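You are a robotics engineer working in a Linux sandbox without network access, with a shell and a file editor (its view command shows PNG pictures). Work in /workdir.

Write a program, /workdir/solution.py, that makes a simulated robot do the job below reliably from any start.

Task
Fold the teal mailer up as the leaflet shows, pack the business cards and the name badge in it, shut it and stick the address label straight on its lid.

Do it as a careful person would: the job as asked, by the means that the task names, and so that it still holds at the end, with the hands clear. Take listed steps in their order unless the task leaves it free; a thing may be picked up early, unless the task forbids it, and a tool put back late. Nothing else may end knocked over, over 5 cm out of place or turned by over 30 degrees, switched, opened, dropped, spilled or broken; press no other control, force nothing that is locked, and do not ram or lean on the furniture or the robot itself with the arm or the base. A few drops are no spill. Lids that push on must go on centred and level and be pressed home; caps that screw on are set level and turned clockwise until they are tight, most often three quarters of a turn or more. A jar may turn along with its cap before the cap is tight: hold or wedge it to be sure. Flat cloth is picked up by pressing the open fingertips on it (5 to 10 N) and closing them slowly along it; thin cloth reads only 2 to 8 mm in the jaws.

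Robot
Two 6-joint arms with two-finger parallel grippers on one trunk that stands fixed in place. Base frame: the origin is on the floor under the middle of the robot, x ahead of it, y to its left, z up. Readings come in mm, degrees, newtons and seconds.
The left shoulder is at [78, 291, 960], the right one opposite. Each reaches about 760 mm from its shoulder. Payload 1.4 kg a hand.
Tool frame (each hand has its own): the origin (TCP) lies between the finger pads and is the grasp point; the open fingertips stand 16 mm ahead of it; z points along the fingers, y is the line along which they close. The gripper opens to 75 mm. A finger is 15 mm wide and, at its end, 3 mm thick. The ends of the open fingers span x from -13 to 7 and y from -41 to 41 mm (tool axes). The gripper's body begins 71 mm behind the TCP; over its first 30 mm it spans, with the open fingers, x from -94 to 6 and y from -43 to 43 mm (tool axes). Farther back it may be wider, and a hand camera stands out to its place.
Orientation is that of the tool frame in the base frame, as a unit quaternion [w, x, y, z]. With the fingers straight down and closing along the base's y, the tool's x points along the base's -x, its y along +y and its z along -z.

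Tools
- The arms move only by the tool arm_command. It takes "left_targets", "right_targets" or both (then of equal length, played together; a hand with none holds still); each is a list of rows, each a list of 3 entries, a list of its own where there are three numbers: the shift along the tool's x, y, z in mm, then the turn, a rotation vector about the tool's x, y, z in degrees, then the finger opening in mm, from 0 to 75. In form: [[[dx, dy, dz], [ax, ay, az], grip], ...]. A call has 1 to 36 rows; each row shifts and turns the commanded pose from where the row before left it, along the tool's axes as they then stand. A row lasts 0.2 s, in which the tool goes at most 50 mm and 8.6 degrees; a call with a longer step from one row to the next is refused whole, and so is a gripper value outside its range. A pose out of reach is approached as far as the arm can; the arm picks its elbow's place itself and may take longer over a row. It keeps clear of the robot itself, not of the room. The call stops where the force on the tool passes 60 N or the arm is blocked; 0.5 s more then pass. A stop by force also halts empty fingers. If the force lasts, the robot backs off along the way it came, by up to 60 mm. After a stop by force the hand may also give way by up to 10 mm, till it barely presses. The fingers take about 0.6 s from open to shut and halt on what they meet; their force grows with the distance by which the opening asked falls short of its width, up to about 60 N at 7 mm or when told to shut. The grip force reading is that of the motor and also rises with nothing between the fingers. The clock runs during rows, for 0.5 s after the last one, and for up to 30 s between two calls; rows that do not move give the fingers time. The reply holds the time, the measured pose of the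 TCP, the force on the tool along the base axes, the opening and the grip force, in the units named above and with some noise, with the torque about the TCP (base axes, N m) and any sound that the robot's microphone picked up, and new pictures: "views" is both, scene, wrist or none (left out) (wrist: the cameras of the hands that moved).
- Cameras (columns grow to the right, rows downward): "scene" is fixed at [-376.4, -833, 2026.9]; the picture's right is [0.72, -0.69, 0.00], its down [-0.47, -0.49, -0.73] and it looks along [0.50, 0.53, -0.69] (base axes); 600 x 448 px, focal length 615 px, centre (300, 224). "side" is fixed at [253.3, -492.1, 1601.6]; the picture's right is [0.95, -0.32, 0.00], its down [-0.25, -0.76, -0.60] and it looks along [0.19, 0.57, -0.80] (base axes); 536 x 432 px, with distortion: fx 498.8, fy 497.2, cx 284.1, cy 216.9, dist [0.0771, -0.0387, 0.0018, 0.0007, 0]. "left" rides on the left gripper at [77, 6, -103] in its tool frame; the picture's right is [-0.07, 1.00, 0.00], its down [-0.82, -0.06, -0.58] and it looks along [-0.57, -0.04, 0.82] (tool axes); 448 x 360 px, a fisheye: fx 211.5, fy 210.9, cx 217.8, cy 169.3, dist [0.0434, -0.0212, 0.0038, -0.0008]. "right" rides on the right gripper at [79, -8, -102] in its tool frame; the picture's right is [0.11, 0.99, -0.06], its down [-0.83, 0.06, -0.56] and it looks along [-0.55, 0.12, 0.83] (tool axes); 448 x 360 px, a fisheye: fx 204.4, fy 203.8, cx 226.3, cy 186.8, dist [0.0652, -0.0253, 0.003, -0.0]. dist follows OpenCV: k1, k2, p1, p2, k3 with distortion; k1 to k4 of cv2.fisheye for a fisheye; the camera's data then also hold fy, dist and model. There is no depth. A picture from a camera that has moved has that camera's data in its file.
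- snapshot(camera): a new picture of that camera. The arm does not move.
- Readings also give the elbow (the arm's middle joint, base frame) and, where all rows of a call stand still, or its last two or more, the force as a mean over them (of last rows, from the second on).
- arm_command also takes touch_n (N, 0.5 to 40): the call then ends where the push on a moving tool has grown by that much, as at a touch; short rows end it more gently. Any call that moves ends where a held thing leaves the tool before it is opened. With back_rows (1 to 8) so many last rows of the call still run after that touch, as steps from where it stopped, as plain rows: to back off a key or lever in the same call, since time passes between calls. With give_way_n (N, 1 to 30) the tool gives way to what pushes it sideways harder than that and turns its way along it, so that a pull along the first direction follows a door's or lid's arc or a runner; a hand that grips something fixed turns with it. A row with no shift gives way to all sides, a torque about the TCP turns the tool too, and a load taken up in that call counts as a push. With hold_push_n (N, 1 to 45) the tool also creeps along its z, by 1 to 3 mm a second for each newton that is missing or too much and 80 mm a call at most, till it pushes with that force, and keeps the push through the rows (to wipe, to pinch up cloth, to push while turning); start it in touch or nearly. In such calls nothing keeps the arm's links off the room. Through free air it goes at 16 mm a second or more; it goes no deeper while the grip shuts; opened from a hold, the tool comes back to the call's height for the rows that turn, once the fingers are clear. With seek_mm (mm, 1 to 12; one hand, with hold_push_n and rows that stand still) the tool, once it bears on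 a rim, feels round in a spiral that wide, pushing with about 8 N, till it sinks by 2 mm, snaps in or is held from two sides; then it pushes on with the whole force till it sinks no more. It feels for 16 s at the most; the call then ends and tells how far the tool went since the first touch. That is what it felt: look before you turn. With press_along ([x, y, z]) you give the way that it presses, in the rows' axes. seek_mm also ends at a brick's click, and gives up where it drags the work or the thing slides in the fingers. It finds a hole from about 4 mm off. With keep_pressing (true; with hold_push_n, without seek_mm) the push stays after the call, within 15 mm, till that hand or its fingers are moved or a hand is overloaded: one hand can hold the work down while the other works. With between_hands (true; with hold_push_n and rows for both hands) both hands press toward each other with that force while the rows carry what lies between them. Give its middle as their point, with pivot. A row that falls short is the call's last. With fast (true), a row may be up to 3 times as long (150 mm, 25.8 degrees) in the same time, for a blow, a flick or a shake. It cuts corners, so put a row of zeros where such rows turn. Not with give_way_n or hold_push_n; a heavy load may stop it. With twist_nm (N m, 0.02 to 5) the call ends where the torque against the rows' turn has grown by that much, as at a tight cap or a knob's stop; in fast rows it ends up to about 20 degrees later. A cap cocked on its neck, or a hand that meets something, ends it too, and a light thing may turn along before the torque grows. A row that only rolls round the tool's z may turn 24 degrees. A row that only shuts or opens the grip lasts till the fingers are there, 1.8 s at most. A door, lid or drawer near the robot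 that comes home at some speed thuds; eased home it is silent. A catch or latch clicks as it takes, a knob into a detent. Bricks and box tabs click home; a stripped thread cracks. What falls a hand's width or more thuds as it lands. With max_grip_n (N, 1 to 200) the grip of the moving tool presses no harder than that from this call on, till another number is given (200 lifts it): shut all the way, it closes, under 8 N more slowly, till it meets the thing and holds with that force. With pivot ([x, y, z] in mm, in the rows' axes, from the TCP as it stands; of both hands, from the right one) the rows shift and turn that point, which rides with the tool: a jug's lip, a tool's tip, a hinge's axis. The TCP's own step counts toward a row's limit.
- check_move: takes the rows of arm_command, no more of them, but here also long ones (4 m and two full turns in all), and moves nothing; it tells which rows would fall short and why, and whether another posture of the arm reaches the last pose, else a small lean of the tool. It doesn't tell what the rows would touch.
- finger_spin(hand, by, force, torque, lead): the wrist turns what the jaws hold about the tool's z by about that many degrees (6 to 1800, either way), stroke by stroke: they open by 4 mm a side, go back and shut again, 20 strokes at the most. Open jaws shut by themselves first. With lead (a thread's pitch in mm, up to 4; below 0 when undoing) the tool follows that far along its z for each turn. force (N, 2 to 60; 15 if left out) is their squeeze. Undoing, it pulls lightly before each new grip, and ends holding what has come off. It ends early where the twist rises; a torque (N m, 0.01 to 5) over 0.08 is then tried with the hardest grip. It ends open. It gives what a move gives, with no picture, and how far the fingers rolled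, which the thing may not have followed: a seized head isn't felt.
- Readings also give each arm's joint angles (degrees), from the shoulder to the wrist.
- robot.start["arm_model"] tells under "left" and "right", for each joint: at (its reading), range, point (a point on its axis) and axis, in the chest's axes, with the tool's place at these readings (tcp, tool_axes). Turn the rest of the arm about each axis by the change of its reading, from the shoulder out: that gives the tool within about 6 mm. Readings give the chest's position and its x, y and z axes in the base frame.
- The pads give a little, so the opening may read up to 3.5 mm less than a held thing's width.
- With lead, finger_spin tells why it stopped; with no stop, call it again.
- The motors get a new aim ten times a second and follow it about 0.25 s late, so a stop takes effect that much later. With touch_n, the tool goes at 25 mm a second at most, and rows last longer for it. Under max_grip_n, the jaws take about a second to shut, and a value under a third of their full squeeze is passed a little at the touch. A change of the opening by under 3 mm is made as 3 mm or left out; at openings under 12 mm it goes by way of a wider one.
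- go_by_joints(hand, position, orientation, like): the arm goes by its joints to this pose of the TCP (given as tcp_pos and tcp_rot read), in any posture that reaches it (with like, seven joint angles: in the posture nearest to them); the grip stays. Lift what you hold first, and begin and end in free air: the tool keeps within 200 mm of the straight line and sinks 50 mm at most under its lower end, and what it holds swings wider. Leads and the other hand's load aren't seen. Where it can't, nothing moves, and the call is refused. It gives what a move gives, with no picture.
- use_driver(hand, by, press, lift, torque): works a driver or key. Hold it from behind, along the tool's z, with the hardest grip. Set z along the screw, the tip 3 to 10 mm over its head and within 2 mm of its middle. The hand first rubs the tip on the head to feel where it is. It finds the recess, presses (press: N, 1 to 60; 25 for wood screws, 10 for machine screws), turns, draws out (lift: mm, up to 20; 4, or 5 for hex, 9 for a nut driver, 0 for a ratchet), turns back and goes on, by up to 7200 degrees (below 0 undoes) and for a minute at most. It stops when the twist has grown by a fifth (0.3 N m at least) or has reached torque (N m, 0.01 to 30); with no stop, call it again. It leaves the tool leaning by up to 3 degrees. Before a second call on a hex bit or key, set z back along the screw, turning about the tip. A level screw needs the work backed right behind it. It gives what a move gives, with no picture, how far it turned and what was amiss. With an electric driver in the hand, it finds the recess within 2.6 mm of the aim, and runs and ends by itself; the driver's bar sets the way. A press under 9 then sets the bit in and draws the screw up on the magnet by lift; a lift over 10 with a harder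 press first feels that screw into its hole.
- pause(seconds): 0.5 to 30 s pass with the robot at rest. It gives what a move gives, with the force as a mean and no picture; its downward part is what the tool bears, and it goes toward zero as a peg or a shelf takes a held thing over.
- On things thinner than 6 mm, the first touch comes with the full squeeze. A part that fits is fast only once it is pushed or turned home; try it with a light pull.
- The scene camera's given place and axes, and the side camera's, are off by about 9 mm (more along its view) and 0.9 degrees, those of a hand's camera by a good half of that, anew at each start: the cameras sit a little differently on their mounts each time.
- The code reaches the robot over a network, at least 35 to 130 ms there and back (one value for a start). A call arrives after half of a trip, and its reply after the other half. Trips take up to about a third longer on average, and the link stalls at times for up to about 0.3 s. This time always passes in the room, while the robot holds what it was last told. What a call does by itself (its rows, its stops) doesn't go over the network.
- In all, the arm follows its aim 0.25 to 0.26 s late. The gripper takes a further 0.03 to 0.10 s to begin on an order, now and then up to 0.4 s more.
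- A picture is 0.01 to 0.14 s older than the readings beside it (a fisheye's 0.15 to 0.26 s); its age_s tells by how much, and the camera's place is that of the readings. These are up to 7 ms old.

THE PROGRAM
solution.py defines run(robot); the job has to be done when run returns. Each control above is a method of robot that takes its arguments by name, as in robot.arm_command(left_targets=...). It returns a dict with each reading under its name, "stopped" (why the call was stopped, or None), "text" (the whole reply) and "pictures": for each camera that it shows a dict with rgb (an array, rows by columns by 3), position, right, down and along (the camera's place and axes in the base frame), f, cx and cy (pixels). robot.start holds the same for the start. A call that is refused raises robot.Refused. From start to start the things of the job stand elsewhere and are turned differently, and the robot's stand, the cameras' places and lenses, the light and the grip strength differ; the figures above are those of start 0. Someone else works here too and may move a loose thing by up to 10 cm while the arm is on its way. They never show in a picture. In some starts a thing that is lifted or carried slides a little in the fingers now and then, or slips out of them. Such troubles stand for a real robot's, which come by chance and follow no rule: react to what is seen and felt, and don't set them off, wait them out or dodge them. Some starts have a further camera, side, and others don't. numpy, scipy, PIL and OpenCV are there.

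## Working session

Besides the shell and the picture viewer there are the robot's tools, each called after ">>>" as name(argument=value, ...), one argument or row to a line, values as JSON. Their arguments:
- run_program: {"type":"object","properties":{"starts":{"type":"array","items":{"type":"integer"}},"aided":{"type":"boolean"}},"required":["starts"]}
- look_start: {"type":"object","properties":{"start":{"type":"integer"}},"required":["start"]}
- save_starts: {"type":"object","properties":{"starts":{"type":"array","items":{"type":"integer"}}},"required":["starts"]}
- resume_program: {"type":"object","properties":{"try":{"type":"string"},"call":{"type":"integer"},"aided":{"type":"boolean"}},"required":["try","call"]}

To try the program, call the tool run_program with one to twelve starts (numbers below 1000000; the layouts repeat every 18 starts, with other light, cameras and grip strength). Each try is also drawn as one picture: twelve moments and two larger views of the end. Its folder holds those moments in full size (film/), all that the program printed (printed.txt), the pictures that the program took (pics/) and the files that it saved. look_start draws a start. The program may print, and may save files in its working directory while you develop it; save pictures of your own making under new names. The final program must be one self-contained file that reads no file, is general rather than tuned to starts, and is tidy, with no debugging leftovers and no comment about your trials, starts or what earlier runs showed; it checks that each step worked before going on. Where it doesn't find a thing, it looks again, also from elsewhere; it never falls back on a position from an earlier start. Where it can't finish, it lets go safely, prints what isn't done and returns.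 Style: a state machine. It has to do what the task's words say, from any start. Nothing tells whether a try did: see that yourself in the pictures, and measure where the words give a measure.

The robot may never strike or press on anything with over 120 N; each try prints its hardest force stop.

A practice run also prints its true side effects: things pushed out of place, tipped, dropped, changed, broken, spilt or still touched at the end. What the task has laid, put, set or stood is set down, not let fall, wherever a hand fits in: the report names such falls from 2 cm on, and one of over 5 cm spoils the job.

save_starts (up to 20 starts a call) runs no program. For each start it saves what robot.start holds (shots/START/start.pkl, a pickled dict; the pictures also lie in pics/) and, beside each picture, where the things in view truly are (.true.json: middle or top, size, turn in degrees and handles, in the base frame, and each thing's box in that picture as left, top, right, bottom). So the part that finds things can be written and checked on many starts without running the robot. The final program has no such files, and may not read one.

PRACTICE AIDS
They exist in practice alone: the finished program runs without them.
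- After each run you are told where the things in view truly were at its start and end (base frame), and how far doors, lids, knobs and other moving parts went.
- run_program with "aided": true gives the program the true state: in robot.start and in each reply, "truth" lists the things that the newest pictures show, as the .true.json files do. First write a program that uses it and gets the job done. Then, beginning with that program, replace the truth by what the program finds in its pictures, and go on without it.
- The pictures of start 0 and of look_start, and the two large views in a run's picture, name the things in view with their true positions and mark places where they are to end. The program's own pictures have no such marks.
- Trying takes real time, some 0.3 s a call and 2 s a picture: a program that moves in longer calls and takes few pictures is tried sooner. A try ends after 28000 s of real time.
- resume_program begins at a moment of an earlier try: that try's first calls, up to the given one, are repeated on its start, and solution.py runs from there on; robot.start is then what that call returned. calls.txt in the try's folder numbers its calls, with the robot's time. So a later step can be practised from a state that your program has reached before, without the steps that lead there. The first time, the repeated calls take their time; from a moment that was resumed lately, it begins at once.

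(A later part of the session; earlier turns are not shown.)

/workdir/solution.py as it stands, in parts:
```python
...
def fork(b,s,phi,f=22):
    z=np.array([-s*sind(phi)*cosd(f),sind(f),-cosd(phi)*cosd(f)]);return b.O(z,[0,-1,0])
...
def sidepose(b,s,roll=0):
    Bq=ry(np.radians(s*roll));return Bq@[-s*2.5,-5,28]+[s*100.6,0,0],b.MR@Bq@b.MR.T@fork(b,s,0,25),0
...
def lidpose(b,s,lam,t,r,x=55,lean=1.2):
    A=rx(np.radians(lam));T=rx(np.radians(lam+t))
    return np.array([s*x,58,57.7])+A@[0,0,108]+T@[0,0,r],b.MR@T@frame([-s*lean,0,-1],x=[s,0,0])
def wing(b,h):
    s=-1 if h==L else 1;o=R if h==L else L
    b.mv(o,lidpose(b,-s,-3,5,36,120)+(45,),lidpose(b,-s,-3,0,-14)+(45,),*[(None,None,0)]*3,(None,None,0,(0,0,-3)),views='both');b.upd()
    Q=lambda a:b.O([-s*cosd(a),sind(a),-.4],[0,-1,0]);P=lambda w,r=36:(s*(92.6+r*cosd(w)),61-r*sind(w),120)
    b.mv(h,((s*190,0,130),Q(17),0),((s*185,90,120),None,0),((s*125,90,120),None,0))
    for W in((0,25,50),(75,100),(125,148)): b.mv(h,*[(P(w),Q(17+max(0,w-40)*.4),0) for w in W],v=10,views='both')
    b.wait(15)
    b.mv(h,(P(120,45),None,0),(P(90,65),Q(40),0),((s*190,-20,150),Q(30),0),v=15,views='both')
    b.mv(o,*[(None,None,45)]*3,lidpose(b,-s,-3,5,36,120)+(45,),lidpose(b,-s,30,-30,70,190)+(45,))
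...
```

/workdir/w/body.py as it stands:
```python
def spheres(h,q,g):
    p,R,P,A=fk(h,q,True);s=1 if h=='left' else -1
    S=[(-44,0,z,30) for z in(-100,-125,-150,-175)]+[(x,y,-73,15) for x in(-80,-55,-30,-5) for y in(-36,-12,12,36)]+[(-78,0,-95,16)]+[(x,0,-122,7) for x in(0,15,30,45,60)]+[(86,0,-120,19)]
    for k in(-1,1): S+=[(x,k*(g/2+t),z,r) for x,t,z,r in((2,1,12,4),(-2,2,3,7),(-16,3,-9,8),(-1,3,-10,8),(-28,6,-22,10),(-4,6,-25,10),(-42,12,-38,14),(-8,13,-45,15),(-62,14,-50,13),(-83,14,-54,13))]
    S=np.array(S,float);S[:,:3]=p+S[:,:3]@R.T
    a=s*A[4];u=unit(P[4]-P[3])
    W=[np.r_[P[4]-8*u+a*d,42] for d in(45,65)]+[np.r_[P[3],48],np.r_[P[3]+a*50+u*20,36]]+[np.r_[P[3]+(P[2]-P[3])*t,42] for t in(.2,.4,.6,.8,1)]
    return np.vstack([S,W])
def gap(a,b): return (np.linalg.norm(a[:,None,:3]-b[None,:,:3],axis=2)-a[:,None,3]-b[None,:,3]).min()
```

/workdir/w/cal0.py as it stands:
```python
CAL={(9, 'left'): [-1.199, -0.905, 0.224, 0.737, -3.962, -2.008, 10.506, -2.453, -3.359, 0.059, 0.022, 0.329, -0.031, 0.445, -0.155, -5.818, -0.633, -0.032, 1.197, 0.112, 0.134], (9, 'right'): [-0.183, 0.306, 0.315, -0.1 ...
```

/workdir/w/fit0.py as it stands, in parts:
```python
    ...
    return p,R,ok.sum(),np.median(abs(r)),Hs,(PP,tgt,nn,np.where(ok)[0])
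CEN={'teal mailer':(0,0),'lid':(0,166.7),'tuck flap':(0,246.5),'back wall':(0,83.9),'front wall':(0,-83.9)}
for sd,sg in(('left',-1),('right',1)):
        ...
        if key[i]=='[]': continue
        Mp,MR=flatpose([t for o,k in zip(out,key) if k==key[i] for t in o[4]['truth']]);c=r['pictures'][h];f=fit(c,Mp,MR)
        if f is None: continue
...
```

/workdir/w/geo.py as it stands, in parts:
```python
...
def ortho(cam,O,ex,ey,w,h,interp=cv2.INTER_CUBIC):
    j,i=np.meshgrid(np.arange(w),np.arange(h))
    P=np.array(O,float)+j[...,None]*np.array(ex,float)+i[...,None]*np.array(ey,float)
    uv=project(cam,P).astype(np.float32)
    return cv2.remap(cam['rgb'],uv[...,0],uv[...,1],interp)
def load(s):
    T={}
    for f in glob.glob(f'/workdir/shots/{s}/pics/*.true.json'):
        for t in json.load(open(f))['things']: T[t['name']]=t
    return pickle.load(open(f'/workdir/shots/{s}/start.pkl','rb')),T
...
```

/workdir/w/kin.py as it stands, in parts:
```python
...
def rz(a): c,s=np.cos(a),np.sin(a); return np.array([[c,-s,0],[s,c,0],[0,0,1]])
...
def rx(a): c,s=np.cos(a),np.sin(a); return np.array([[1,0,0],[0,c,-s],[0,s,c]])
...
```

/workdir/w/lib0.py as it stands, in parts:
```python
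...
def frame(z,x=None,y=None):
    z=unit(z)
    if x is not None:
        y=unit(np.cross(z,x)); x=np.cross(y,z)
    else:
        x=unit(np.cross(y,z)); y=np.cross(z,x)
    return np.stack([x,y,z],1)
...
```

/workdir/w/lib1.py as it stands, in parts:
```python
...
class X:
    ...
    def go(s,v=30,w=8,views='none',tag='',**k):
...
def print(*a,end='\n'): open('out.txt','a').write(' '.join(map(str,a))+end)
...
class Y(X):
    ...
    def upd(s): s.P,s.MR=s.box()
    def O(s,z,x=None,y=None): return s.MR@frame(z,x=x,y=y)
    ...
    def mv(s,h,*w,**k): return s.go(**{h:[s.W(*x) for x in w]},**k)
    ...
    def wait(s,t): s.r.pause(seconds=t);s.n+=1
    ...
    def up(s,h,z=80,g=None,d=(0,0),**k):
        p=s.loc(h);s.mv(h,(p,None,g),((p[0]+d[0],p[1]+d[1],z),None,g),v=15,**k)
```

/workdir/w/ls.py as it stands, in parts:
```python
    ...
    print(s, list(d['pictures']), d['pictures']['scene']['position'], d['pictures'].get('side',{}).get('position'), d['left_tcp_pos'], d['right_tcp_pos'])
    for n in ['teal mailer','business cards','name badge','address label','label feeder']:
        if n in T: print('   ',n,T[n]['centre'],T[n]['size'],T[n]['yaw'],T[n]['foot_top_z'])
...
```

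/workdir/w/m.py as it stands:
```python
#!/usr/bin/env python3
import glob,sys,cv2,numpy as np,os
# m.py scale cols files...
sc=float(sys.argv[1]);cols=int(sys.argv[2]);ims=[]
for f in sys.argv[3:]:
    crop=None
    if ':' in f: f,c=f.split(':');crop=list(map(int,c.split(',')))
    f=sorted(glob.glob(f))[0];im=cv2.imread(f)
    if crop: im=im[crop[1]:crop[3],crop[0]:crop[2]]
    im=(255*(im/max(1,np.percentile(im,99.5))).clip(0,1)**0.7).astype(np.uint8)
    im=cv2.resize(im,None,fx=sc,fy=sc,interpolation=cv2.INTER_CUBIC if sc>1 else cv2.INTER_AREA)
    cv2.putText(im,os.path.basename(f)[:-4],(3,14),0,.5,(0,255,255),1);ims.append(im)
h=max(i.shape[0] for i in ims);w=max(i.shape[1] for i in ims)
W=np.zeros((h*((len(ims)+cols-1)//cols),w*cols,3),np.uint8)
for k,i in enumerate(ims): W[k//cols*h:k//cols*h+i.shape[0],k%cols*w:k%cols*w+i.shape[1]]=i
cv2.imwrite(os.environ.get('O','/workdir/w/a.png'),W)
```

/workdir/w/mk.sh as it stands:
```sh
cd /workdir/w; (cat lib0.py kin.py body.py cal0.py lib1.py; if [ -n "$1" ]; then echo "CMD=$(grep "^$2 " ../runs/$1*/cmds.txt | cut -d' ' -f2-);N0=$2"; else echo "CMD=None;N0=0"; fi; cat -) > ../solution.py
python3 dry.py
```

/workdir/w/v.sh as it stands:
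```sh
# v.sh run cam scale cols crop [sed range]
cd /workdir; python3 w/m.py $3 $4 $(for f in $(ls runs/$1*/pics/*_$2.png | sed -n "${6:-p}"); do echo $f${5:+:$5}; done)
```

View /workdir/w/a.png

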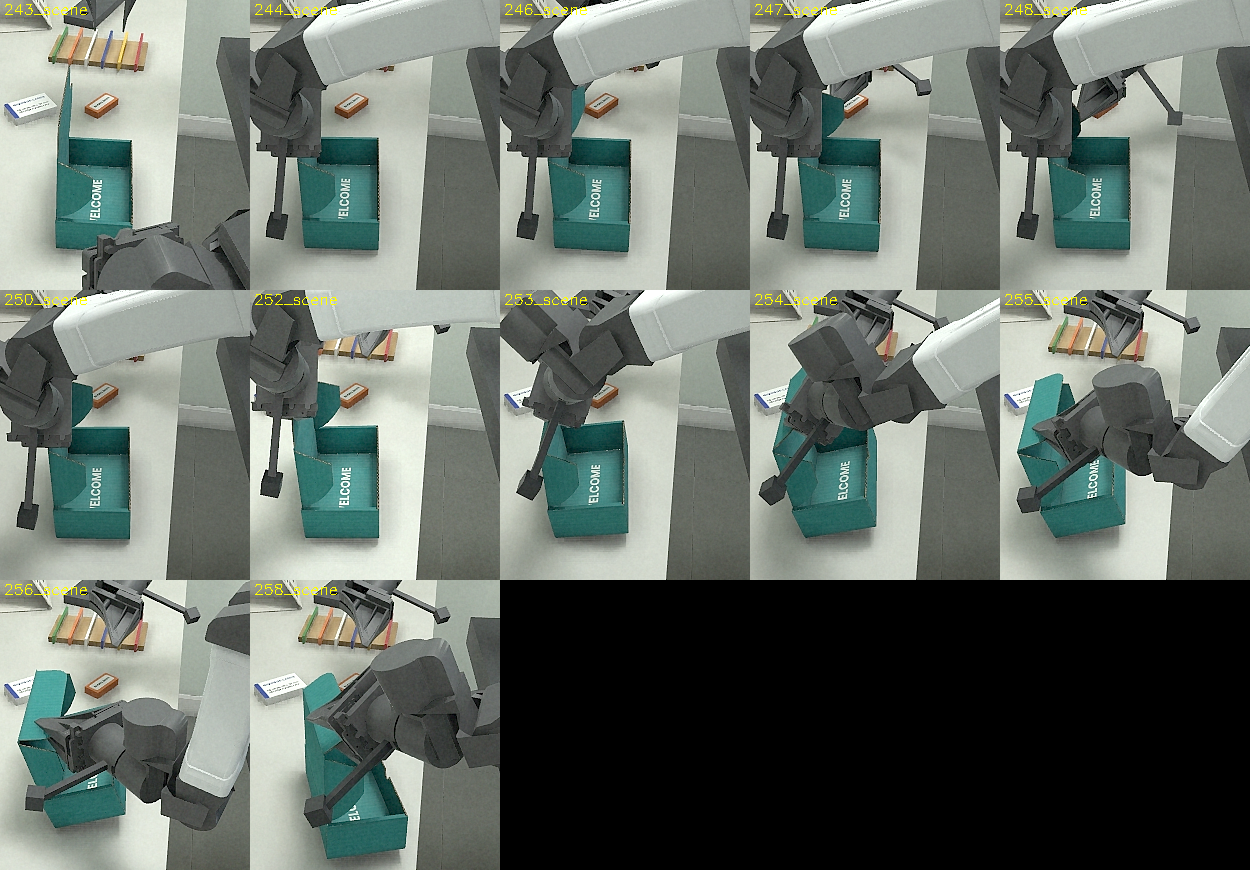

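```bash
cd /workdir/w; cat > map.py <<'E'
from fit0 import *
ims=[]
for s in range(18):
    st,T=load(s);m=T.get('teal mailer');z=T['address label']['centre'][2]-76 if 'address label' in T else m['centre'][2]-1
    k=3.2;W,H=380,220
    im=ortho(st['pictures']['scene'],(900,580,z),(0,-k,0),(-k,0,0),W,H)[...,::-1].copy()
    im=(255*(im/np.percentile(im,99)).clip(0,1)**.8).astype(np.uint8)
    px=lambda p:np.c_[(580-p[:,1])/k,(900-p[:,0])/k].astype(np.int32)
    o='%d '%s
    for n in('business cards','name badge','address label'):
        if n not in T: continue
        t=T[n];c=np.array(t['centre']);a,b=t['size'][:2];P=c+np.array([[a,b,0],[-a,b,0],[-a,-b,0],[a,-b,0]])/2@rz(np.radians(t['yaw'])).T
        cv2.polylines(im,[px(P)],True,(0,0,255),1);d=c[:2]-[60,300 if n[0]=='a' else -300]
        o+='| %s r%d az%d rel%d (%d,%d) '%(n[0],np.hypot(*d),np.degrees(np.arctan2(d[1],d[0])),(t['yaw']+(90 if b>a else 0)-np.degrees(np.arctan2(d[1],d[0]))+90)%180-90,*c[:2])
    for p in((400,0),(300,0)): cv2.circle(im,tuple(map(int,px(np.array([p]))[0])),2,(0,255,255),-1)
    print(o);cv2.putText(im,str(s),(3,14),0,.5,(0,255,255),1);ims.append(im)
ims+=[im*0]*2
cv2.imwrite('a.png',np.vstack([np.hstack(ims[i:i+4]) for i in range(0,20,4)]))
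E
python3 map.py
```

```text
0 | b r346 az10 rel26 (401,-236) | n r675 az16 rel72 (709,-113) | a r337 az12 rel-16 (389,375) 
1 | b r588 az3 rel72 (647,-264) | n r374 az0 rel25 (434,-304) | a r542 az-4 rel-26 (601,254) 
2 | b r440 az8 rel-26 (495,-233) | n r443 az30 rel24 (444,-78) | a r372 az21 rel-6 (407,435) 
3 | b r401 az17 rel87 (444,-182) | n r679 az18 rel-75 (704,-82) | a r401 az18 rel3 (441,427) 
4 | b r560 az2 rel49 (620,-277) | n r380 az8 rel-87 (436,-241) | a r580 az0 rel39 (640,306) 
5 | b r411 az1 rel-9 (471,-292) | n r269 az-5 rel-17 (328,-326) | a r562 az0 rel-1 (622,307) 
6 | b r539 az-9 rel23 (591,-393) | n r346 az-8 rel-77 (403,-350) | a r528 az-6 rel2 (585,241) 
7 | b r307 az9 rel-83 (363,-247) | n r571 az3 rel54 (630,-266) | a r466 az-4 rel37 (525,267) 
8 | b r532 az25 rel0 (542,-74) | n r476 az10 rel35 (529,-214) | a r506 az15 rel5 (547,438) 
9 | b r537 az16 rel3 (576,-151) | n r672 az16 rel71 (704,-105) | a r544 az13 rel-32 (589,427) 
10 | b r521 az14 rel72 (565,-170) | n r405 az10 rel41 (459,-226) | a r289 az22 rel-10 (327,411) 
11 | b r331 az-2 rel75 (391,-313) | n r537 az8 rel19 (592,-224) | a r468 az2 rel-30 (528,324) 
12 | b r496 az5 rel28 (555,-256) | n r350 az2 rel52 (410,-282) | a r559 az-6 rel-27 (616,239) 
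13 | b r572 az-11 rel25 (621,-413) | n r363 az-5 rel-45 (422,-337) | a r397 az-5 rel-3 (456,261) 
14 | b r624 az16 rel37 (660,-127) | n r418 az13 rel-74 (467,-203) | a r533 az17 rel-29 (569,459) 
15 | b r477 az-2 rel-77 (537,-317) | n r337 az-17 rel-88 (382,-400) | a r583 az-7 rel-1 (638,219) 
16 | b r358 az-14 rel-57 (408,-388) | n r454 az0 rel82 (514,-302) | a r397 az-9 rel36 (452,235) 
17 | b r390 az-36 rel11 (374,-532) | n r597 az-20 rel-57 (618,-514) | a r687 az-22 rel22 (693,33) 
```

View /workdir/w/a.png

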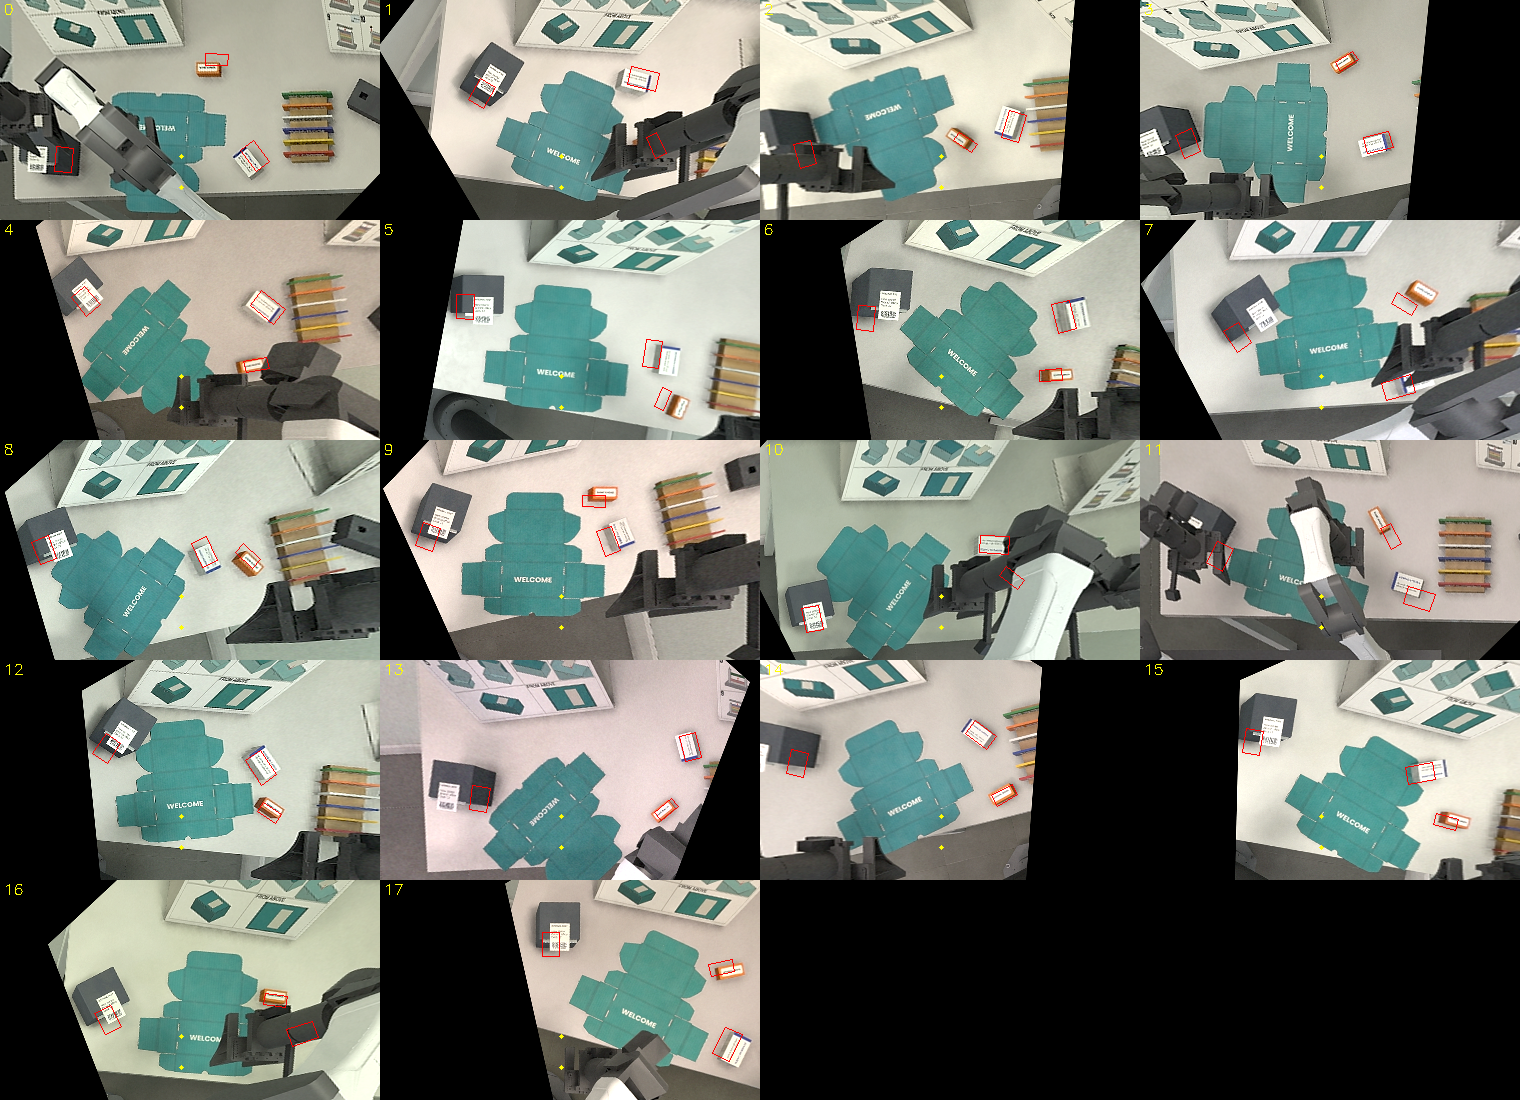

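```bash
cd /workdir; cat >> w/steps.txt <<'E'
def pack(b,n,x):
    t=b.T[n];c=np.array(t['centre']);sz=t['size'];u=rz(np.radians(t['yaw']+(90 if sz[1]>sz[0] else 0)))[:,0];u*=np.sign(u@[-1,-.5,0]);w=min(sz[:2])
    Q=frame(-u*tand(20)-[0,0,1],x=u);p=np.r_[c[:2],761]+u*4;g=min(75,w+20)
    b.go(right=[(p+[0,0,90]+u*30,Q,g),(p+[0,0,30],Q,g)]);b.go(right=[(p,Q,g),(p,Q,g)]+[(p,Q,w-5)]*3,v=10,views='wrist')
    Q2=b.MR@rx(np.radians(8))@frame([-tand(20),0,-1],x=[1,0,0])
    b.go(right=[(p+[0,0,100]+u*30,Q,w-5),(b.P(200,-20,100),Q2,w-5),(b.P(x+4,-20,95),Q2,w-5)],views='both');b.upd()
    b.mv(R,((x+4,-8,60),Q2),((x+4,2,9),Q2),v=12,views='both')
    b.mv(R,*[(None,None,w+7)]*3,((x+14,-8,60),Q2),((x+30,-20,100),Q2),v=15,views='both');print(b.T[n]['centre'])
def fingers(b,lam,r,t,tilt,g):
    A=rx(np.radians(lam));T=rx(np.radians(lam+t));Q=rx(np.radians(tilt))
    return np.array([0,55,57.7])+A@[0,0,108]+T@[0,2,r]+Q@[0,g/2,0],b.MR@Q@frame([-.3,0,-1],x=[1,0,0]),g
E
cat > /tmp/m.txt <<'E'
def main(robot):
    b=Y(robot,12);s=-1
    p,Q,g=sidepose(b,1);b.mv(R,(p+[0,-25,60],Q,30),(p,Q,30),(p,Q,0),(p,Q,0),(p,Q,0))
    c=np.array([385,0,760.]);b.MR=rz(-np.pi/2);b.P=lambda x,y,z:c+b.MR@[x,y,z]
    p,Q,g=sidepose(b,1);b.mv(R,(p,Q,0),(p,Q,0),(p,Q,30),(p,Q,30),(p+[0,-30,70],Q,30),v=15,views='both');b.upd()
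    b.mv(L,((-250,-30,150),None,0))
    pack(b,'name badge',-45);pack(b,'business cards',41)
    b.mv(R,((170,-20,200),None,45))
    wing(b,L);wing(b,R)
    b.mv(L,lidpose(b,s,-3,0,65,100)+(45,),lidpose(b,s,-3,0,16,45)+(45,),*[(None,None,0)]*3,(None,None,0,(0,0,-3)),views='both');b.upd()
    for lam,t in((-3,30),(-5,60),(-8,90),(-10,110)): b.mv(L,lidpose(b,s,lam,t,16,45)+(0,(0,0,-3)),w=5,views='both')
    b.wait(15)
    b.mv(L,lidpose(b,s,-3,62,16,45)+(0,),*[(None,None,20)]*3,lidpose(b,s,-3,62,80,50)+(20,),views='both')
    b.mv(L,((-220,-30,200),fork(b,-1,30),0))
E
cat w/steps.txt /tmp/m.txt | M='(388,0,758,-90)' sh w/mk.sh 035 183
```

```text
#218  l e-1,1,-30 F0,-1,0 w0.0 MARGIN -20  M 388 0 758 -90 0 bw=87 fw=89 lbe=90 lfe=90 liw
#220  l e0,0,0 F0,-1,0 w20.0 MARGIN -11  M 388 0 758 -90 0 bw=87 fw=89 lbe=90 lfe=90 liw=9
```

```bash
cd /workdir; sed -i 's/((-3,30),(-5,60),(-8,90),(-10,110))/((-6,30),(-12,60),(-20,90),(-24,110))/' /tmp/m.txt; cat w/steps.txt /tmp/m.txt | M='(388,0,758,-90)' sh w/mk.sh 035 183
```

```text
(no output)
```

>>> resume_program(
  try="035_start12",
  call=183,
  aided=true,
)

```text
start 12: the program ran to its end; ended at 807 s after 15 calls; force stops 0; side effects: none; picture: runs/037_start12/film.png
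truly, at the start (base frame, mm): teal mailer middle [423.0, -19.0, 758.0], turned -85.0 degrees; business cards middle [555.0, -256.0, 767.0], turned -146.0 degrees; teal mailer inside top [427.0, -19.0, 759.0], turned -85.0 degrees; name badge middle [410.0, -282.0, 765.0], turned 55.0 degrees; address label middle [616.0, 239.0, 833.0], turned -124.0 degrees; name slat middle [331.0, -508.0, 774.0], turned -96.0 degrees; name slat middle [369.0, -512.0, 774.0], turned -96.0 degrees; teal mailer left front ear middle [331.0, 96.0, 758.0], turned to -0.0 degrees (shut 90.0, open 0.0); name slat middle [407.0, -516.0, 774.0], turned -96.0 degrees; teal mailer front wall middle [340.0, -26.0, 758.0], turned to 0.0 degrees (shut 90.0, open 0.0); slat holder middle [426.0, -518.0, 764.0], turned -96.0 degrees; name slat middle [445.0, -520.0, 774.0], turned -96.0 degrees; teal mailer left outer wall middle [412.0, 111.0, 758.0], turned to 0.0 degrees (shut 90.0, open 0.0); teal mailer left wall top middle [409.0, 142.0, 758.0], turned to 0.0 degrees (shut 90.0, open 0.0); teal mailer left inner wall middle [407.0, 172.0, 758.0], turned to 0.0 degrees (shut 90.0, open 0.0); name slat middle [483.0, -525.0, 774.0], turned -96.0 degrees
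truly, at the end (base frame, mm): teal mailer middle [414.0, -23.0, 758.0], turned -75.0 degrees; business cards middle [433.0, -53.0, 769.0], turned -92.0 degrees; teal mailer inside top [418.0, -22.0, 759.0], turned -75.0 degrees; name badge middle [401.0, 30.0, 767.0], turned 104.0 degrees; address label middle [616.0, 238.0, 832.0], turned -123.0 degrees; teal mailer right lid wing middle [502.0, -117.0, 872.0], turned to -1.3 degrees (shut 90.0, open 0.0); teal mailer tuck flap middle [475.0, -6.0, 950.0], turned to 0.5 degrees (shut 90.0, open 0.0); teal mailer right wall top middle [441.0, -118.0, 816.0], turned to 86.6 degrees (shut 90.0, open 0.0); teal mailer lid middle [471.0, -7.0, 870.0], turned to -1.5 degrees (shut 90.0, open 0.0); teal mailer left lid wing middle [441.0, 103.0, 872.0], turned to 0.2 degrees (shut 90.0, open 0.0); teal mailer right outer wall middle [441.0, -120.0, 787.0], turned to 89.6 degrees (shut 90.0, open 0.0); teal mailer right inner wall middle [440.0, -116.0, 788.0], turned to 93.8 degrees (shut 90.0, open 0.0); teal mailer right front ear middle [410.0, -126.0, 786.0], turned to 89.5 degrees (shut 90.0, open 0.0); teal mailer left wall top middle [388.0, 72.0, 817.0], turned to 84.1 degrees (shut 90.0, open 0.0); teal mailer back wall middle [468.0, -8.0, 787.0], turned to 88.7 degrees (shut 90.0, open 0.0); teal mailer left outer wall middle [388.0, 74.0, 787.0], turned to 89.6 degrees (shut 90.0, open 0.0)
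truly, parts that move: teal mailer left front ear turns from 90 (shut) to 0 (open) degrees: -0 at the start, -0 to 90 on the way, 89.5 at the end; teal mailer front wall turns from 90 (shut) to 0 (open) degrees: 0 at the start, 0 to 89.4 on the way, 88.6 at the end; teal mailer left outer wall turns from 90 (shut) to 0 (open) degrees: 0 at the start, 0 to 90.5 on the way, 89.6 at the end; teal mailer left wall top turns from 90 (shut) to 0 (open) degrees: 0 at the start, 0 to 88.1 on the way, 84.1 at the end; teal mailer left inner wall turns from 90 (shut) to 0 (open) degrees: 0 at the start, 0 to 97.3 on the way, 96.3 at the end; teal mailer left back ear turns from 90 (shut) to 0 (open) degrees: 89.5 at the start, 89.5 to 90 on the way, 89.5 at the end; teal mailer right wall top turns from 90 (shut) to 0 (open) degrees: 86.7 at the start, 86.6 to 86.7 on the way, 86.6 at the end; teal mailer left lid wing turns from 90 (shut) to 0 (open) degrees: 0.1 at the start, 0.1 to 0.2 on the way, 0.2 at the end
```

```bash
cd /workdir; sed -E 's/ [lr](be|fe|ow|iw|wt)=[0-9]+//g' runs/037*/out.txt; sh w/v.sh 037 right .6 5 "" '2,11p'
```

```text
#184  r e-3,0,1 F-1,0,0 w5.7 
#185  r e-2,-1,-3 F2,1,0 w29.7  M 388 -2 758 -90 0 fw=89
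#186  l e-3,-1,-5 F-1,-1,-1 w0.0 
#187  r e0,-1,1 F-2,0,2 w54.7 
#188  r e-1,-1,0 F-1,0,0 w33.8  M 388 -2 758 -90 0
#189  r e-2,0,0 F-1,-2,0 w33.8  M 388 -2 758 -90 0 bw=89 fw=89
#190  r e-2,1,2 F0,1,0 w33.8  M 388 -2 758 -90 0 bw=89 fw=89
#191  r e-1,3,-4 F0,1,0 w41.8  M 388 -2 758 -90 0 bw=89 fw=89
[387.0, 49.0, 767.0]
#192  r e-1,-1,0 F-2,0,0 w74.8 
#193  r e1,1,3 F0,1,3 w58.0  M 414 -18 758 -75 0
#194  r e-1,-2,-3 F-3,-3,0 w58.0  M 414 -18 758 -75 0 bw=89 fw=89
#195  r e8,7,11 F0,1,2 w58.0  the right forearm leant on something, up to 7 N:  M 420 -20 759 -71 0 bw=89 fw=89 l=-2
#196  r e-3,-2,-4 F-1,-1,-1 w65.0  M 414 -23 758 -75 0 bw=89 fw=89
[433.0, -53.0, 769.0]
#197  r e-1,1,-5 F-1,0,-1 w45.0 
#198  r e5,-73,48 F-1,0,1 w45.0 MARGIN -20  right hand out of reach, approached as far as the arm can: row 5 (row 5: joint 4 at its end (1 is at the shoulder); short by 17.0 mm and 6.0 degrees) M 414 -23 758 -75 0 bw=89
ABORT
```

View /workdir/w/a.png

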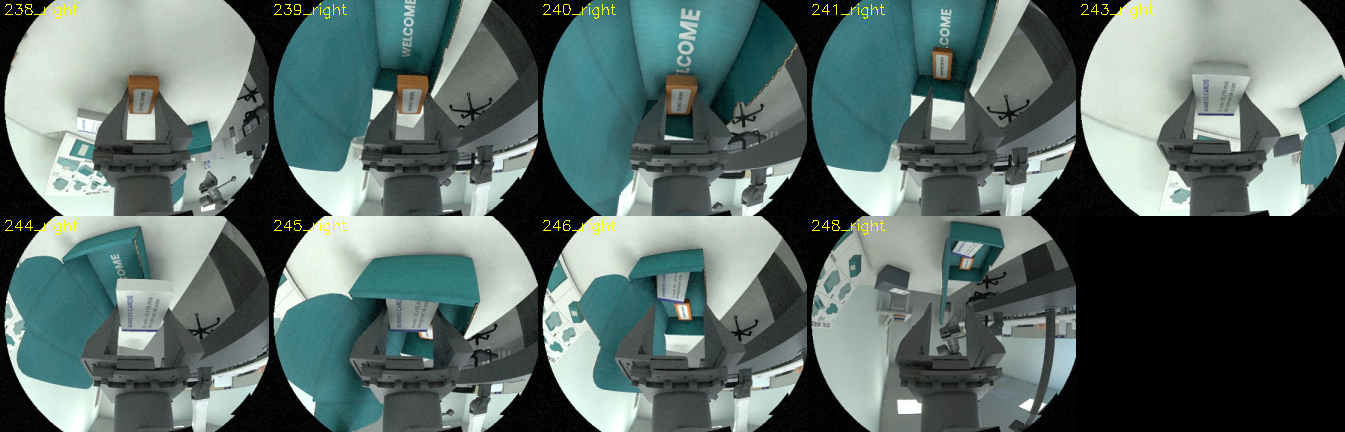

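```bash
cd /workdir; cat > /tmp/m.txt <<'E'
def main(robot):
    b=Y(robot,12);s=-1
    b.mv(R,((240,-30,110),None,None))
    pack(b,'business cards',41)
    b.mv(R,((190,-30,110),None,45),((190,-20,200),None,45));b.upd()
    wing(b,L);wing(b,R)
    b.mv(L,lidpose(b,s,-3,0,65,100)+(45,),lidpose(b,s,-3,0,16,45)+(45,),*[(None,None,0)]*3,(None,None,0,(0,0,-3)),views='both');b.upd()
    for lam,t in((-6,30),(-12,60),(-20,90),(-24,110)): b.mv(L,lidpose(b,s,lam,t,16,45)+(0,(0,0,-3)),w=5,views='both')
    b.wait(15)
    b.mv(L,lidpose(b,s,-3,62,16,45)+(0,),*[(None,None,20)]*3,lidpose(b,s,-3,62,80,50)+(20,),views='both')
    b.mv(L,((-220,-30,200),fork(b,-1,30),0))
E
cat w/steps.txt /tmp/m.txt | sh w/mk.sh 037 191
```

```text
(no output)
```

>>> resume_program(
  try="037_start12",
  call=191,
  aided=true,
)

```text
start 12: the program ran to its end; ended at 909 s after 31 calls; force stops 0; side effects: none; picture: runs/038_start12/film.png
truly, at the start (base frame, mm): teal mailer middle [423.0, -19.0, 758.0], turned -85.0 degrees; business cards middle [555.0, -256.0, 767.0], turned -146.0 degrees; teal mailer inside top [427.0, -19.0, 759.0], turned -85.0 degrees; name badge middle [410.0, -282.0, 765.0], turned 55.0 degrees; address label middle [616.0, 239.0, 833.0], turned -124.0 degrees; name slat middle [331.0, -508.0, 774.0], turned -96.0 degrees; name slat middle [369.0, -512.0, 774.0], turned -96.0 degrees; teal mailer left front ear middle [331.0, 96.0, 758.0], turned to -0.0 degrees (shut 90.0, open 0.0); name slat middle [407.0, -516.0, 774.0], turned -96.0 degrees; teal mailer front wall middle [340.0, -26.0, 758.0], turned to 0.0 degrees (shut 90.0, open 0.0); slat holder middle [426.0, -518.0, 764.0], turned -96.0 degrees; name slat middle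 [445.0, -520.0, 774.0], turned -96.0 degrees; teal mailer left outer wall middle [412.0, 111.0, 758.0], turned to 0.0 degrees (shut 90.0, open 0.0); teal mailer left wall top middle [409.0, 142.0, 758.0], turned to 0.0 degrees (shut 90.0, open 0.0); teal mailer left inner wall middle [407.0, 172.0, 758.0], turned to 0.0 degrees (shut 90.0, open 0.0); name slat middle [483.0, -525.0, 774.0], turned -96.0 degrees
truly, at the end (base frame, mm): teal mailer middle [383.0, -3.0, 758.0], turned -91.0 degrees; business cards middle [388.0, -42.0, 769.0], turned -89.0 degrees; teal mailer inside top [387.0, -4.0, 759.0], turned -91.0 degrees; name badge middle [385.0, 48.0, 767.0], turned 91.0 degrees; address label middle [616.0, 238.0, 832.0], turned -123.0 degrees; teal mailer right lid wing middle [418.0, -98.0, 872.0], turned to 84.6 degrees (shut 90.0, open 0.0); teal mailer right wall top middle [382.0, -102.0, 816.0], turned to 86.5 degrees (shut 90.0, open 0.0); teal mailer right outer wall middle [382.0, -104.0, 787.0], turned to 89.6 degrees (shut 90.0, open 0.0); teal mailer right front ear middle [351.0, -102.0, 786.0], turned to 89.5 degrees (shut 90.0, open 0.0); teal mailer right inner wall middle [382.0, -100.0, 788.0], turned to 93.6 degrees (shut 90.0, open 0.0); teal mailer right back ear middle [414.0, -102.0, 786.0], turned to 89.5 degrees (shut 90.0, open 0.0); teal mailer left lid wing middle [421.0, 94.0, 872.0], turned to 76.3 degrees (shut 90.0, open 0.0); teal mailer left wall top middle [384.0, 95.0, 817.0], turned to 84.0 degrees (shut 90.0, open 0.0); teal mailer tuck flap middle [420.0, -4.0, 937.0], turned to 61.1 degrees (shut 90.0, open 0.0); teal mailer lid middle [441.0, -4.0, 870.0], turned to -0.6 degrees (shut 90.0, open 0.0); teal mailer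 left outer wall middle [384.0, 98.0, 787.0], turned to 89.6 degrees (shut 90.0, open 0.0)
truly, parts that move: teal mailer left front ear turns from 90 (shut) to 0 (open) degrees: -0 at the start, -0 to 89.5 on the way, 89.5 at the end; teal mailer front wall turns from 90 (shut) to 0 (open) degrees: 0 at the start, 0 to 89.4 on the way, 89.4 at the end; teal mailer left outer wall turns from 90 (shut) to 0 (open) degrees: 0 at the start, 0 to 89.6 on the way, 89.6 at the end; teal mailer left wall top turns from 90 (shut) to 0 (open) degrees: 0 at the start, 0 to 84.1 on the way, 84 at the end; teal mailer left inner wall turns from 90 (shut) to 0 (open) degrees: 0 at the start, 0 to 96.3 on the way, 96.2 at the end; teal mailer right wall top turns from 90 (shut) to 0 (open) degrees: 86.7 at the start, 86.5 to 86.7 on the way, 86.5 at the end; teal mailer right lid wing turns from 90 (shut) to 0 (open) degrees: 0.5 at the start, 0.5 to 142.5 on the way, 84.6 at the end; teal mailer right front ear turns from 90 (shut) to 0 (open) degrees: 89.5 at the start, 89.5 to 89.5 on the way, 89.5 at the end
```

```bash
cd /workdir; sed -E 's/ [lr](be|fe|ow|iw|wt)=[0-9]+//g' runs/038*/out.txt
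```

```text
#192  r e1,0,2 F2,0,0 w41.8 
#193  r e-3,-2,1 F-3,-1,1 w74.8 
#194  r e0,-1,2 F-1,-1,0 w58.0  M 388 -2 758 -90 0
#195  r e-5,-6,-3 F-3,-1,-1 w58.0  M 388 -2 758 -90 0 bw=89 fw=89
#196  r e-1,1,3 F1,0,0 w58.0  M 387 -3 758 -91 0 bw=89 fw=89
#197  r e0,0,-2 F0,0,-1 w65.0  M 384 -3 758 -91 0 bw=89 fw=89
[387.0, -41.0, 769.0]
#198  r e0,-1,-6 F0,0,-1 w45.0 
#199  r e-1,-3,2 F0,0,1 w1.3  M 384 -3 758 -91 0 bw=89 fw=89 l=-3
#200  l e-2,1,-4 F0,0,0 w0.0 
#201  l e6,2,-3 F2,1,-1 w0.0  M 383 -3 758 -91 0 llw=44 l=-3
#202  l e1,5,-6 F1,1,0 w0.0  M 383 -3 758 -91 0 bw=89 llw=93 l=-3
#203  l e-5,2,-10 F-1,1,-1 w0.0  M 383 -3 758 -91 0 bw=89 fw=89 llw=140 l=-3
#205  l e-4,0,-4 F0,0,0 w0.0  M 384 -3 758 -91 0 bw=89 llw=83 l=-3
#206  r e0,-1,-1 F2,-1,1 w45.0 
#207  l e-1,-2,-2 F-2,1,1 w1.4  M 384 -3 758 -91 0 bw=89 fw=89 llw=83 l=-3
#208  r e1,2,-1 F1,-2,0 w0.0 
#209  r e6,-4,0 F2,-1,0 w0.0  M 383 -2 758 -92 0 llw=83 l=-3 rlw=40
#210  r e1,-5,-1 F0,-1,2 w0.0  M 383 -2 758 -92 0 bw=89 llw=83 l=-3 rlw=94
#211  r e-5,-3,-5 F-1,-1,0 w0.0  M 383 -2 758 -91 0 bw=89 llw=83 l=-3 rlw=142
#213  r e-1,1,-2 F-1,1,0 w0.0  M 384 -3 758 -91 0 bw=89 llw=83 l=-3 rlw=85
#214  l e0,0,-5 F3,1,0 w44.7 
#215  l e-2,0,-2 F2,0,5 w1.1  M 384 -3 758 -91 0 bw=89 llw=83 l=-3 rlw=85
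#216  l e-3,0,-2 F0,0,3 w1.1  M 385 -3 760 -91 2 bw=89 llw=83 l=-2 rlw=85 tf=28
#217  l e0,0,-2 F-1,0,4 w1.1  M 385 -3 765 -91 7 bw=89 llw=83 l=-2 rlw=85 tf=58
#218  l e-1,0,-2 F1,1,4 w1.1  M 386 -3 769 -91 12 bw=89 llw=83 l=-2 rlw=85 tf=85
#219  l e-2,0,-3 F0,-2,4 w1.1  M 386 -4 772 -91 14 bw=89 llw=76 l=-2 rlw=85 tf=103
#221  l e-1,-3,-3 F1,0,0 w20.1  M 383 -3 758 -91 0 llw=76 rlw=85 tf=61
#222  l e-2,-2,-4 F1,-1,0 w0.0 
```

```bash
cd /workdir; cat >> w/steps.txt <<'E'
def rear(b,lam,d,tilt,g):
    Q=rx(np.radians(tilt))
    return np.array([0,55,57.7])+rx(np.radians(lam))@[0,2,108-d]-Q@[0,g/2,0],b.MR@Q@frame([-.3,0,-1],x=[1,0,0]),g
def shut(b):
    p,Q,g=fingers(b,0,38,61,8,46)
    b.mv(R,(p+[130,-20,28],Q,g),(p+[0,0,22],Q,g),views='both');b.upd()
    for a in((0,38,61,5,46),(2,38,112,5,42),(20,38,115,15,38),(45,38,115,25,39),(58,38,115,30,41),(70,38,115,32,44)): b.mv(R,fingers(b,*a),v=8,w=4,views='both')
    for a in((75,37,0,56),(92,37,0,56)): b.mv(R,rear(b,*a),v=8,w=4,views='both')
    b.mv(R,(None,None,None,(0,0,-6)),views='both')
    b.up(R,100,views='both')
E
cat > /tmp/m.txt <<'E'
def main(robot):
    b=Y(robot,12);shut(b)
E
cat w/steps.txt /tmp/m.txt | sh w/mk.sh 038 222
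```

```text
(no output)
```

>>> resume_program(
  try="038_start12",
  call=222,
  aided=true,
)

```text
start 12: the program ran to its end; ended at 929 s after 11 calls; force stops 0; side effects: post box lid is still touched; post box flap is still touched; picture: runs/039_start12/film.png
truly, at the start (base frame, mm): teal mailer middle [423.0, -19.0, 758.0], turned -85.0 degrees; business cards middle [555.0, -256.0, 767.0], turned -146.0 degrees; teal mailer inside top [427.0, -19.0, 759.0], turned -85.0 degrees; name badge middle [410.0, -282.0, 765.0], turned 55.0 degrees; address label middle [616.0, 239.0, 833.0], turned -124.0 degrees; name slat middle [331.0, -508.0, 774.0], turned -96.0 degrees; name slat middle [369.0, -512.0, 774.0], turned -96.0 degrees; teal mailer left front ear middle [331.0, 96.0, 758.0], turned to -0.0 degrees (shut 90.0, open 0.0); name slat middle [407.0, -516.0, 774.0], turned -96.0 degrees; teal mailer front wall middle [340.0, -26.0, 758.0], turned to 0.0 degrees (shut 90.0, open 0.0); slat holder middle [426.0, -518.0, 764.0], turned -96.0 degrees; name slat middle [445.0, -520.0, 774.0], turned -96.0 degrees; teal mailer left outer wall middle [412.0, 111.0, 758.0], turned to 0.0 degrees (shut 90.0, open 0.0); teal mailer left wall top middle [409.0, 142.0, 758.0], turned to 0.0 degrees (shut 90.0, open 0.0); teal mailer left inner wall middle [407.0, 172.0, 758.0], turned to 0.0 degrees (shut 90.0, open 0.0); name slat middle [483.0, -525.0, 774.0], turned -96.0 degrees
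truly, at the end (base frame, mm): teal mailer middle [377.0, 0.0, 758.0], turned -92.0 degrees; business cards middle [381.0, -39.0, 769.0], turned -91.0 degrees; teal mailer inside top [381.0, 0.0, 759.0], turned -92.0 degrees; name badge middle [381.0, 51.0, 767.0], turned 89.0 degrees; address label middle [616.0, 238.0, 832.0], turned -123.0 degrees; teal mailer lid middle [423.0, -2.0, 870.0], turned to 7.6 degrees (shut 90.0, open 0.0); teal mailer tuck flap middle [390.0, -1.0, 913.0], turned to 102.3 degrees (shut 90.0, open 0.0); teal mailer back wall middle [432.0, -2.0, 787.0], turned to 91.3 degrees (shut 90.0, open 0.0); teal mailer left lid wing middle [405.0, 95.0, 868.0], turned to 79.5 degrees (shut 90.0, open 0.0); teal mailer right lid wing middle [397.0, -95.0, 868.0], turned to 84.6 degrees (shut 90.0, open 0.0); teal mailer left wall top middle [381.0, 99.0, 816.0], turned to 96.8 degrees (shut 90.0, open 0.0); teal mailer front wall middle [322.0, 2.0, 787.0], turned to 89.5 degrees (shut 90.0, open 0.0); teal mailer right wall top middle [374.0, -99.0, 816.0], turned to 86.4 degrees (shut 90.0, open 0.0); teal mailer left outer wall middle [381.0, 101.0, 787.0], turned to 89.6 degrees (shut 90.0, open 0.0); teal mailer right inner wall middle [374.0, -96.0, 788.0], turned to 93.6 degrees (shut 90.0, open 0.0); teal mailer right outer wall middle [373.0, -101.0, 787.0], turned to 89.6 degrees (shut 90.0, open 0.0)
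truly, parts that move: teal mailer left front ear turns from 90 (shut) to 0 (open) degrees: -0 at the start, -0 to -0 on the way, -0 at the end; teal mailer front wall turns from 90 (shut) to 0 (open) degrees: 0 at the start, 0 to 89.5 on the way, 89.5 at the end; teal mailer left outer wall turns from 90 (shut) to 0 (open) degrees: 0 at the start, 0 to 89.6 on the way, 89.6 at the end; teal mailer left wall top turns from 90 (shut) to 0 (open) degrees: 0 at the start, 0 to 97.1 on the way, 96.8 at the end; teal mailer left inner wall turns from 90 (shut) to 0 (open) degrees: 0 at the start, 0 to 96.3 on the way, 83.4 at the end; teal mailer lid turns from 90 (shut) to 0 (open) degrees: -0.9 at the start, -3.1 to 27 on the way, 7.6 at the end; teal mailer back wall turns from 90 (shut) to 0 (open) degrees: 88.7 at the start, 88.7 to 91.3 on the way, 91.3 at the end; teal mailer tuck flap turns from 90 (shut) to 0 (open) degrees: 1 at the start, -0.1 to 140.6 on the way, 102.3 at the end
```

```bash
cd /workdir; sed -E 's/ [lr](be|fe|ow|iw|wt)=[0-9]+//g' runs/039*/out.txt; sh w/v.sh 039 scene 1 6 "230,90,480,380" '1,$p'
```

```text
#223  r e-2,-1,-1 F-4,-3,-2 w46.4  M 383 -3 758 -91 0 bw=89 fw=89 llw=76 rlw=85 tf=61
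#224  r e-3,1,3 F-3,-1,-1 w46.4  M 383 -3 758 -91 0 bw=89 fw=89 llw=76 rlw=85 tf=64
#225  r e0,0,1 F-3,-1,2 w42.4  M 383 -3 758 -91 0 bw=89 fw=89 llw=76 l=2 rlw=85 tf=108
#226  r e3,1,4 F1,1,2 w38.4  M 383 -3 758 -91 0 bw=91 fw=90 llw=76 l=15 rlw=85 tf=113
#227  r e19,2,20 F-1,-2,5 w38.8  M 383 -3 758 -91 0 bw=91 fw=90 llw=78 l=24 rlw=85 tf=126
#228  r e24,4,30 F2,0,6 w42.4  M 383 -3 758 -91 0 bw=91 fw=90 llw=80 l=27 rlw=85 tf=132
#229  r e31,7,45 F0,-4,10 w42.6  M 383 -3 758 -91 0 bw=91 fw=90 llw=80 l=27 rlw=85 tf=141
#230  r e43,10,33 F0,-3,7 w56.8  M 381 -2 758 -90 0 bw=91 fw=90 llw=80 l=16 rlw=85 tf=76
#231  r e49,14,41 F2,-2,9 w56.4  M 380 -1 758 -91 0 bw=91 fw=90 llw=80 l=15 rlw=85 tf=88
#232  r e51,14,28 F2,-1,10 w56.5  M 380 -1 758 -91 0 bw=91 fw=90 llw=80 l=16 rlw=85 tf=99
#233  r e9,-1,-11 F-1,-3,3 w55.9 stopped in row 4 (right hand): the held thing left the tool; the commanded pose is now the measured one stopped in row 4 (right hand): the held thing left the tool; the commanded pose is now the measured one M 378 0 758 -92 0 bw=91 fw=90 llw=80 l=8 rlw=85 tf=102
ABORT
```

View /workdir/w/a.png

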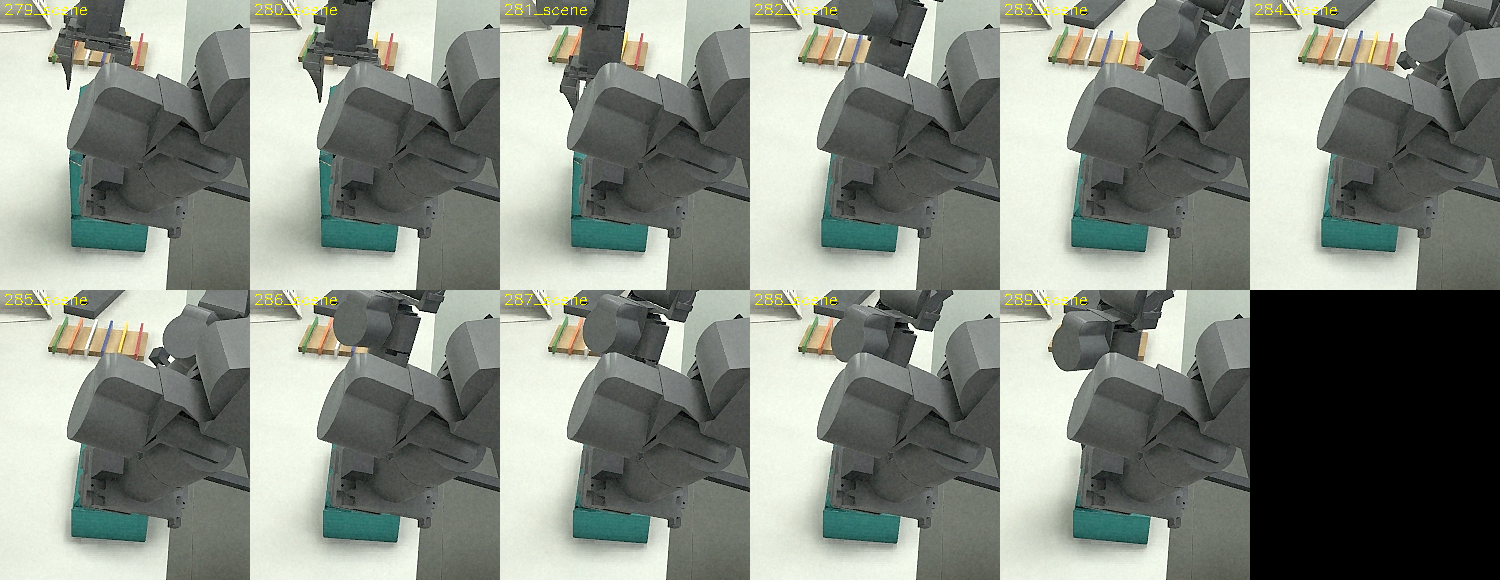

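```bash
cd /workdir; sed -i 's/(75,100),(125,148))/(75,100),(125,148,165,182))/' w/steps.txt; cat > /tmp/m.txt <<'E'
def main(robot):
    b=Y(robot,12);s=-1
    wing(b,L);wing(b,R)
    lp=lambda lam,t,r,x:lidpose(b,s,lam,t,r,x,1.)
    b.mv(L,lp(-3,0,70,80)+(45,),lp(-3,0,16,15)+(45,),*[(None,None,0)]*3,(None,None,0,(0,0,-3)),views='both');b.upd()
    for lam,t in((-6,30),(-12,60),(-20,90),(-24,110)): b.mv(L,lp(lam,t,16,15)+(0,(0,0,-3)),w=5,views='both')
    b.wait(15)
    b.mv(L,lp(-3,62,16,15)+(0,),*[(None,None,20)]*3,lp(-3,62,80,30)+(20,),views='both')
    b.mv(L,((-260,-60,120),b.O([1,.3,-.2],[0,0,1]),60))
    shut(b)
E
cat w/steps.txt /tmp/m.txt | sh w/mk.sh 038 198
```

```text
#222  l e0,0,0 F0,-1,0 w60.0 MARGIN -58
```

```bash
cd /workdir; sed -i 's/b.mv(L,((-260,-60,120),b.O(\[1,.3,-.2\],\[0,0,1\]),60))/b.mv(L,((-170,-60,220),None,75),((-170,-30,130),b.O([1.2,.2,-1],[-1,0,0]),75))/' /tmp/m.txt; sed -i 's/    for a in((0,38,61,5,46)\(.*\)views=.both.)/    for a in((0,38,61,5,46)\1views="wrist");b.snap(L)/; s/    b.up(R,100,views=.both.)/    b.up(R,100,views="both");b.snap(L)/' w/steps.txt; cat w/steps.txt /tmp/m.txt | sh w/mk.sh 038 198
```

```text
(no output)
```

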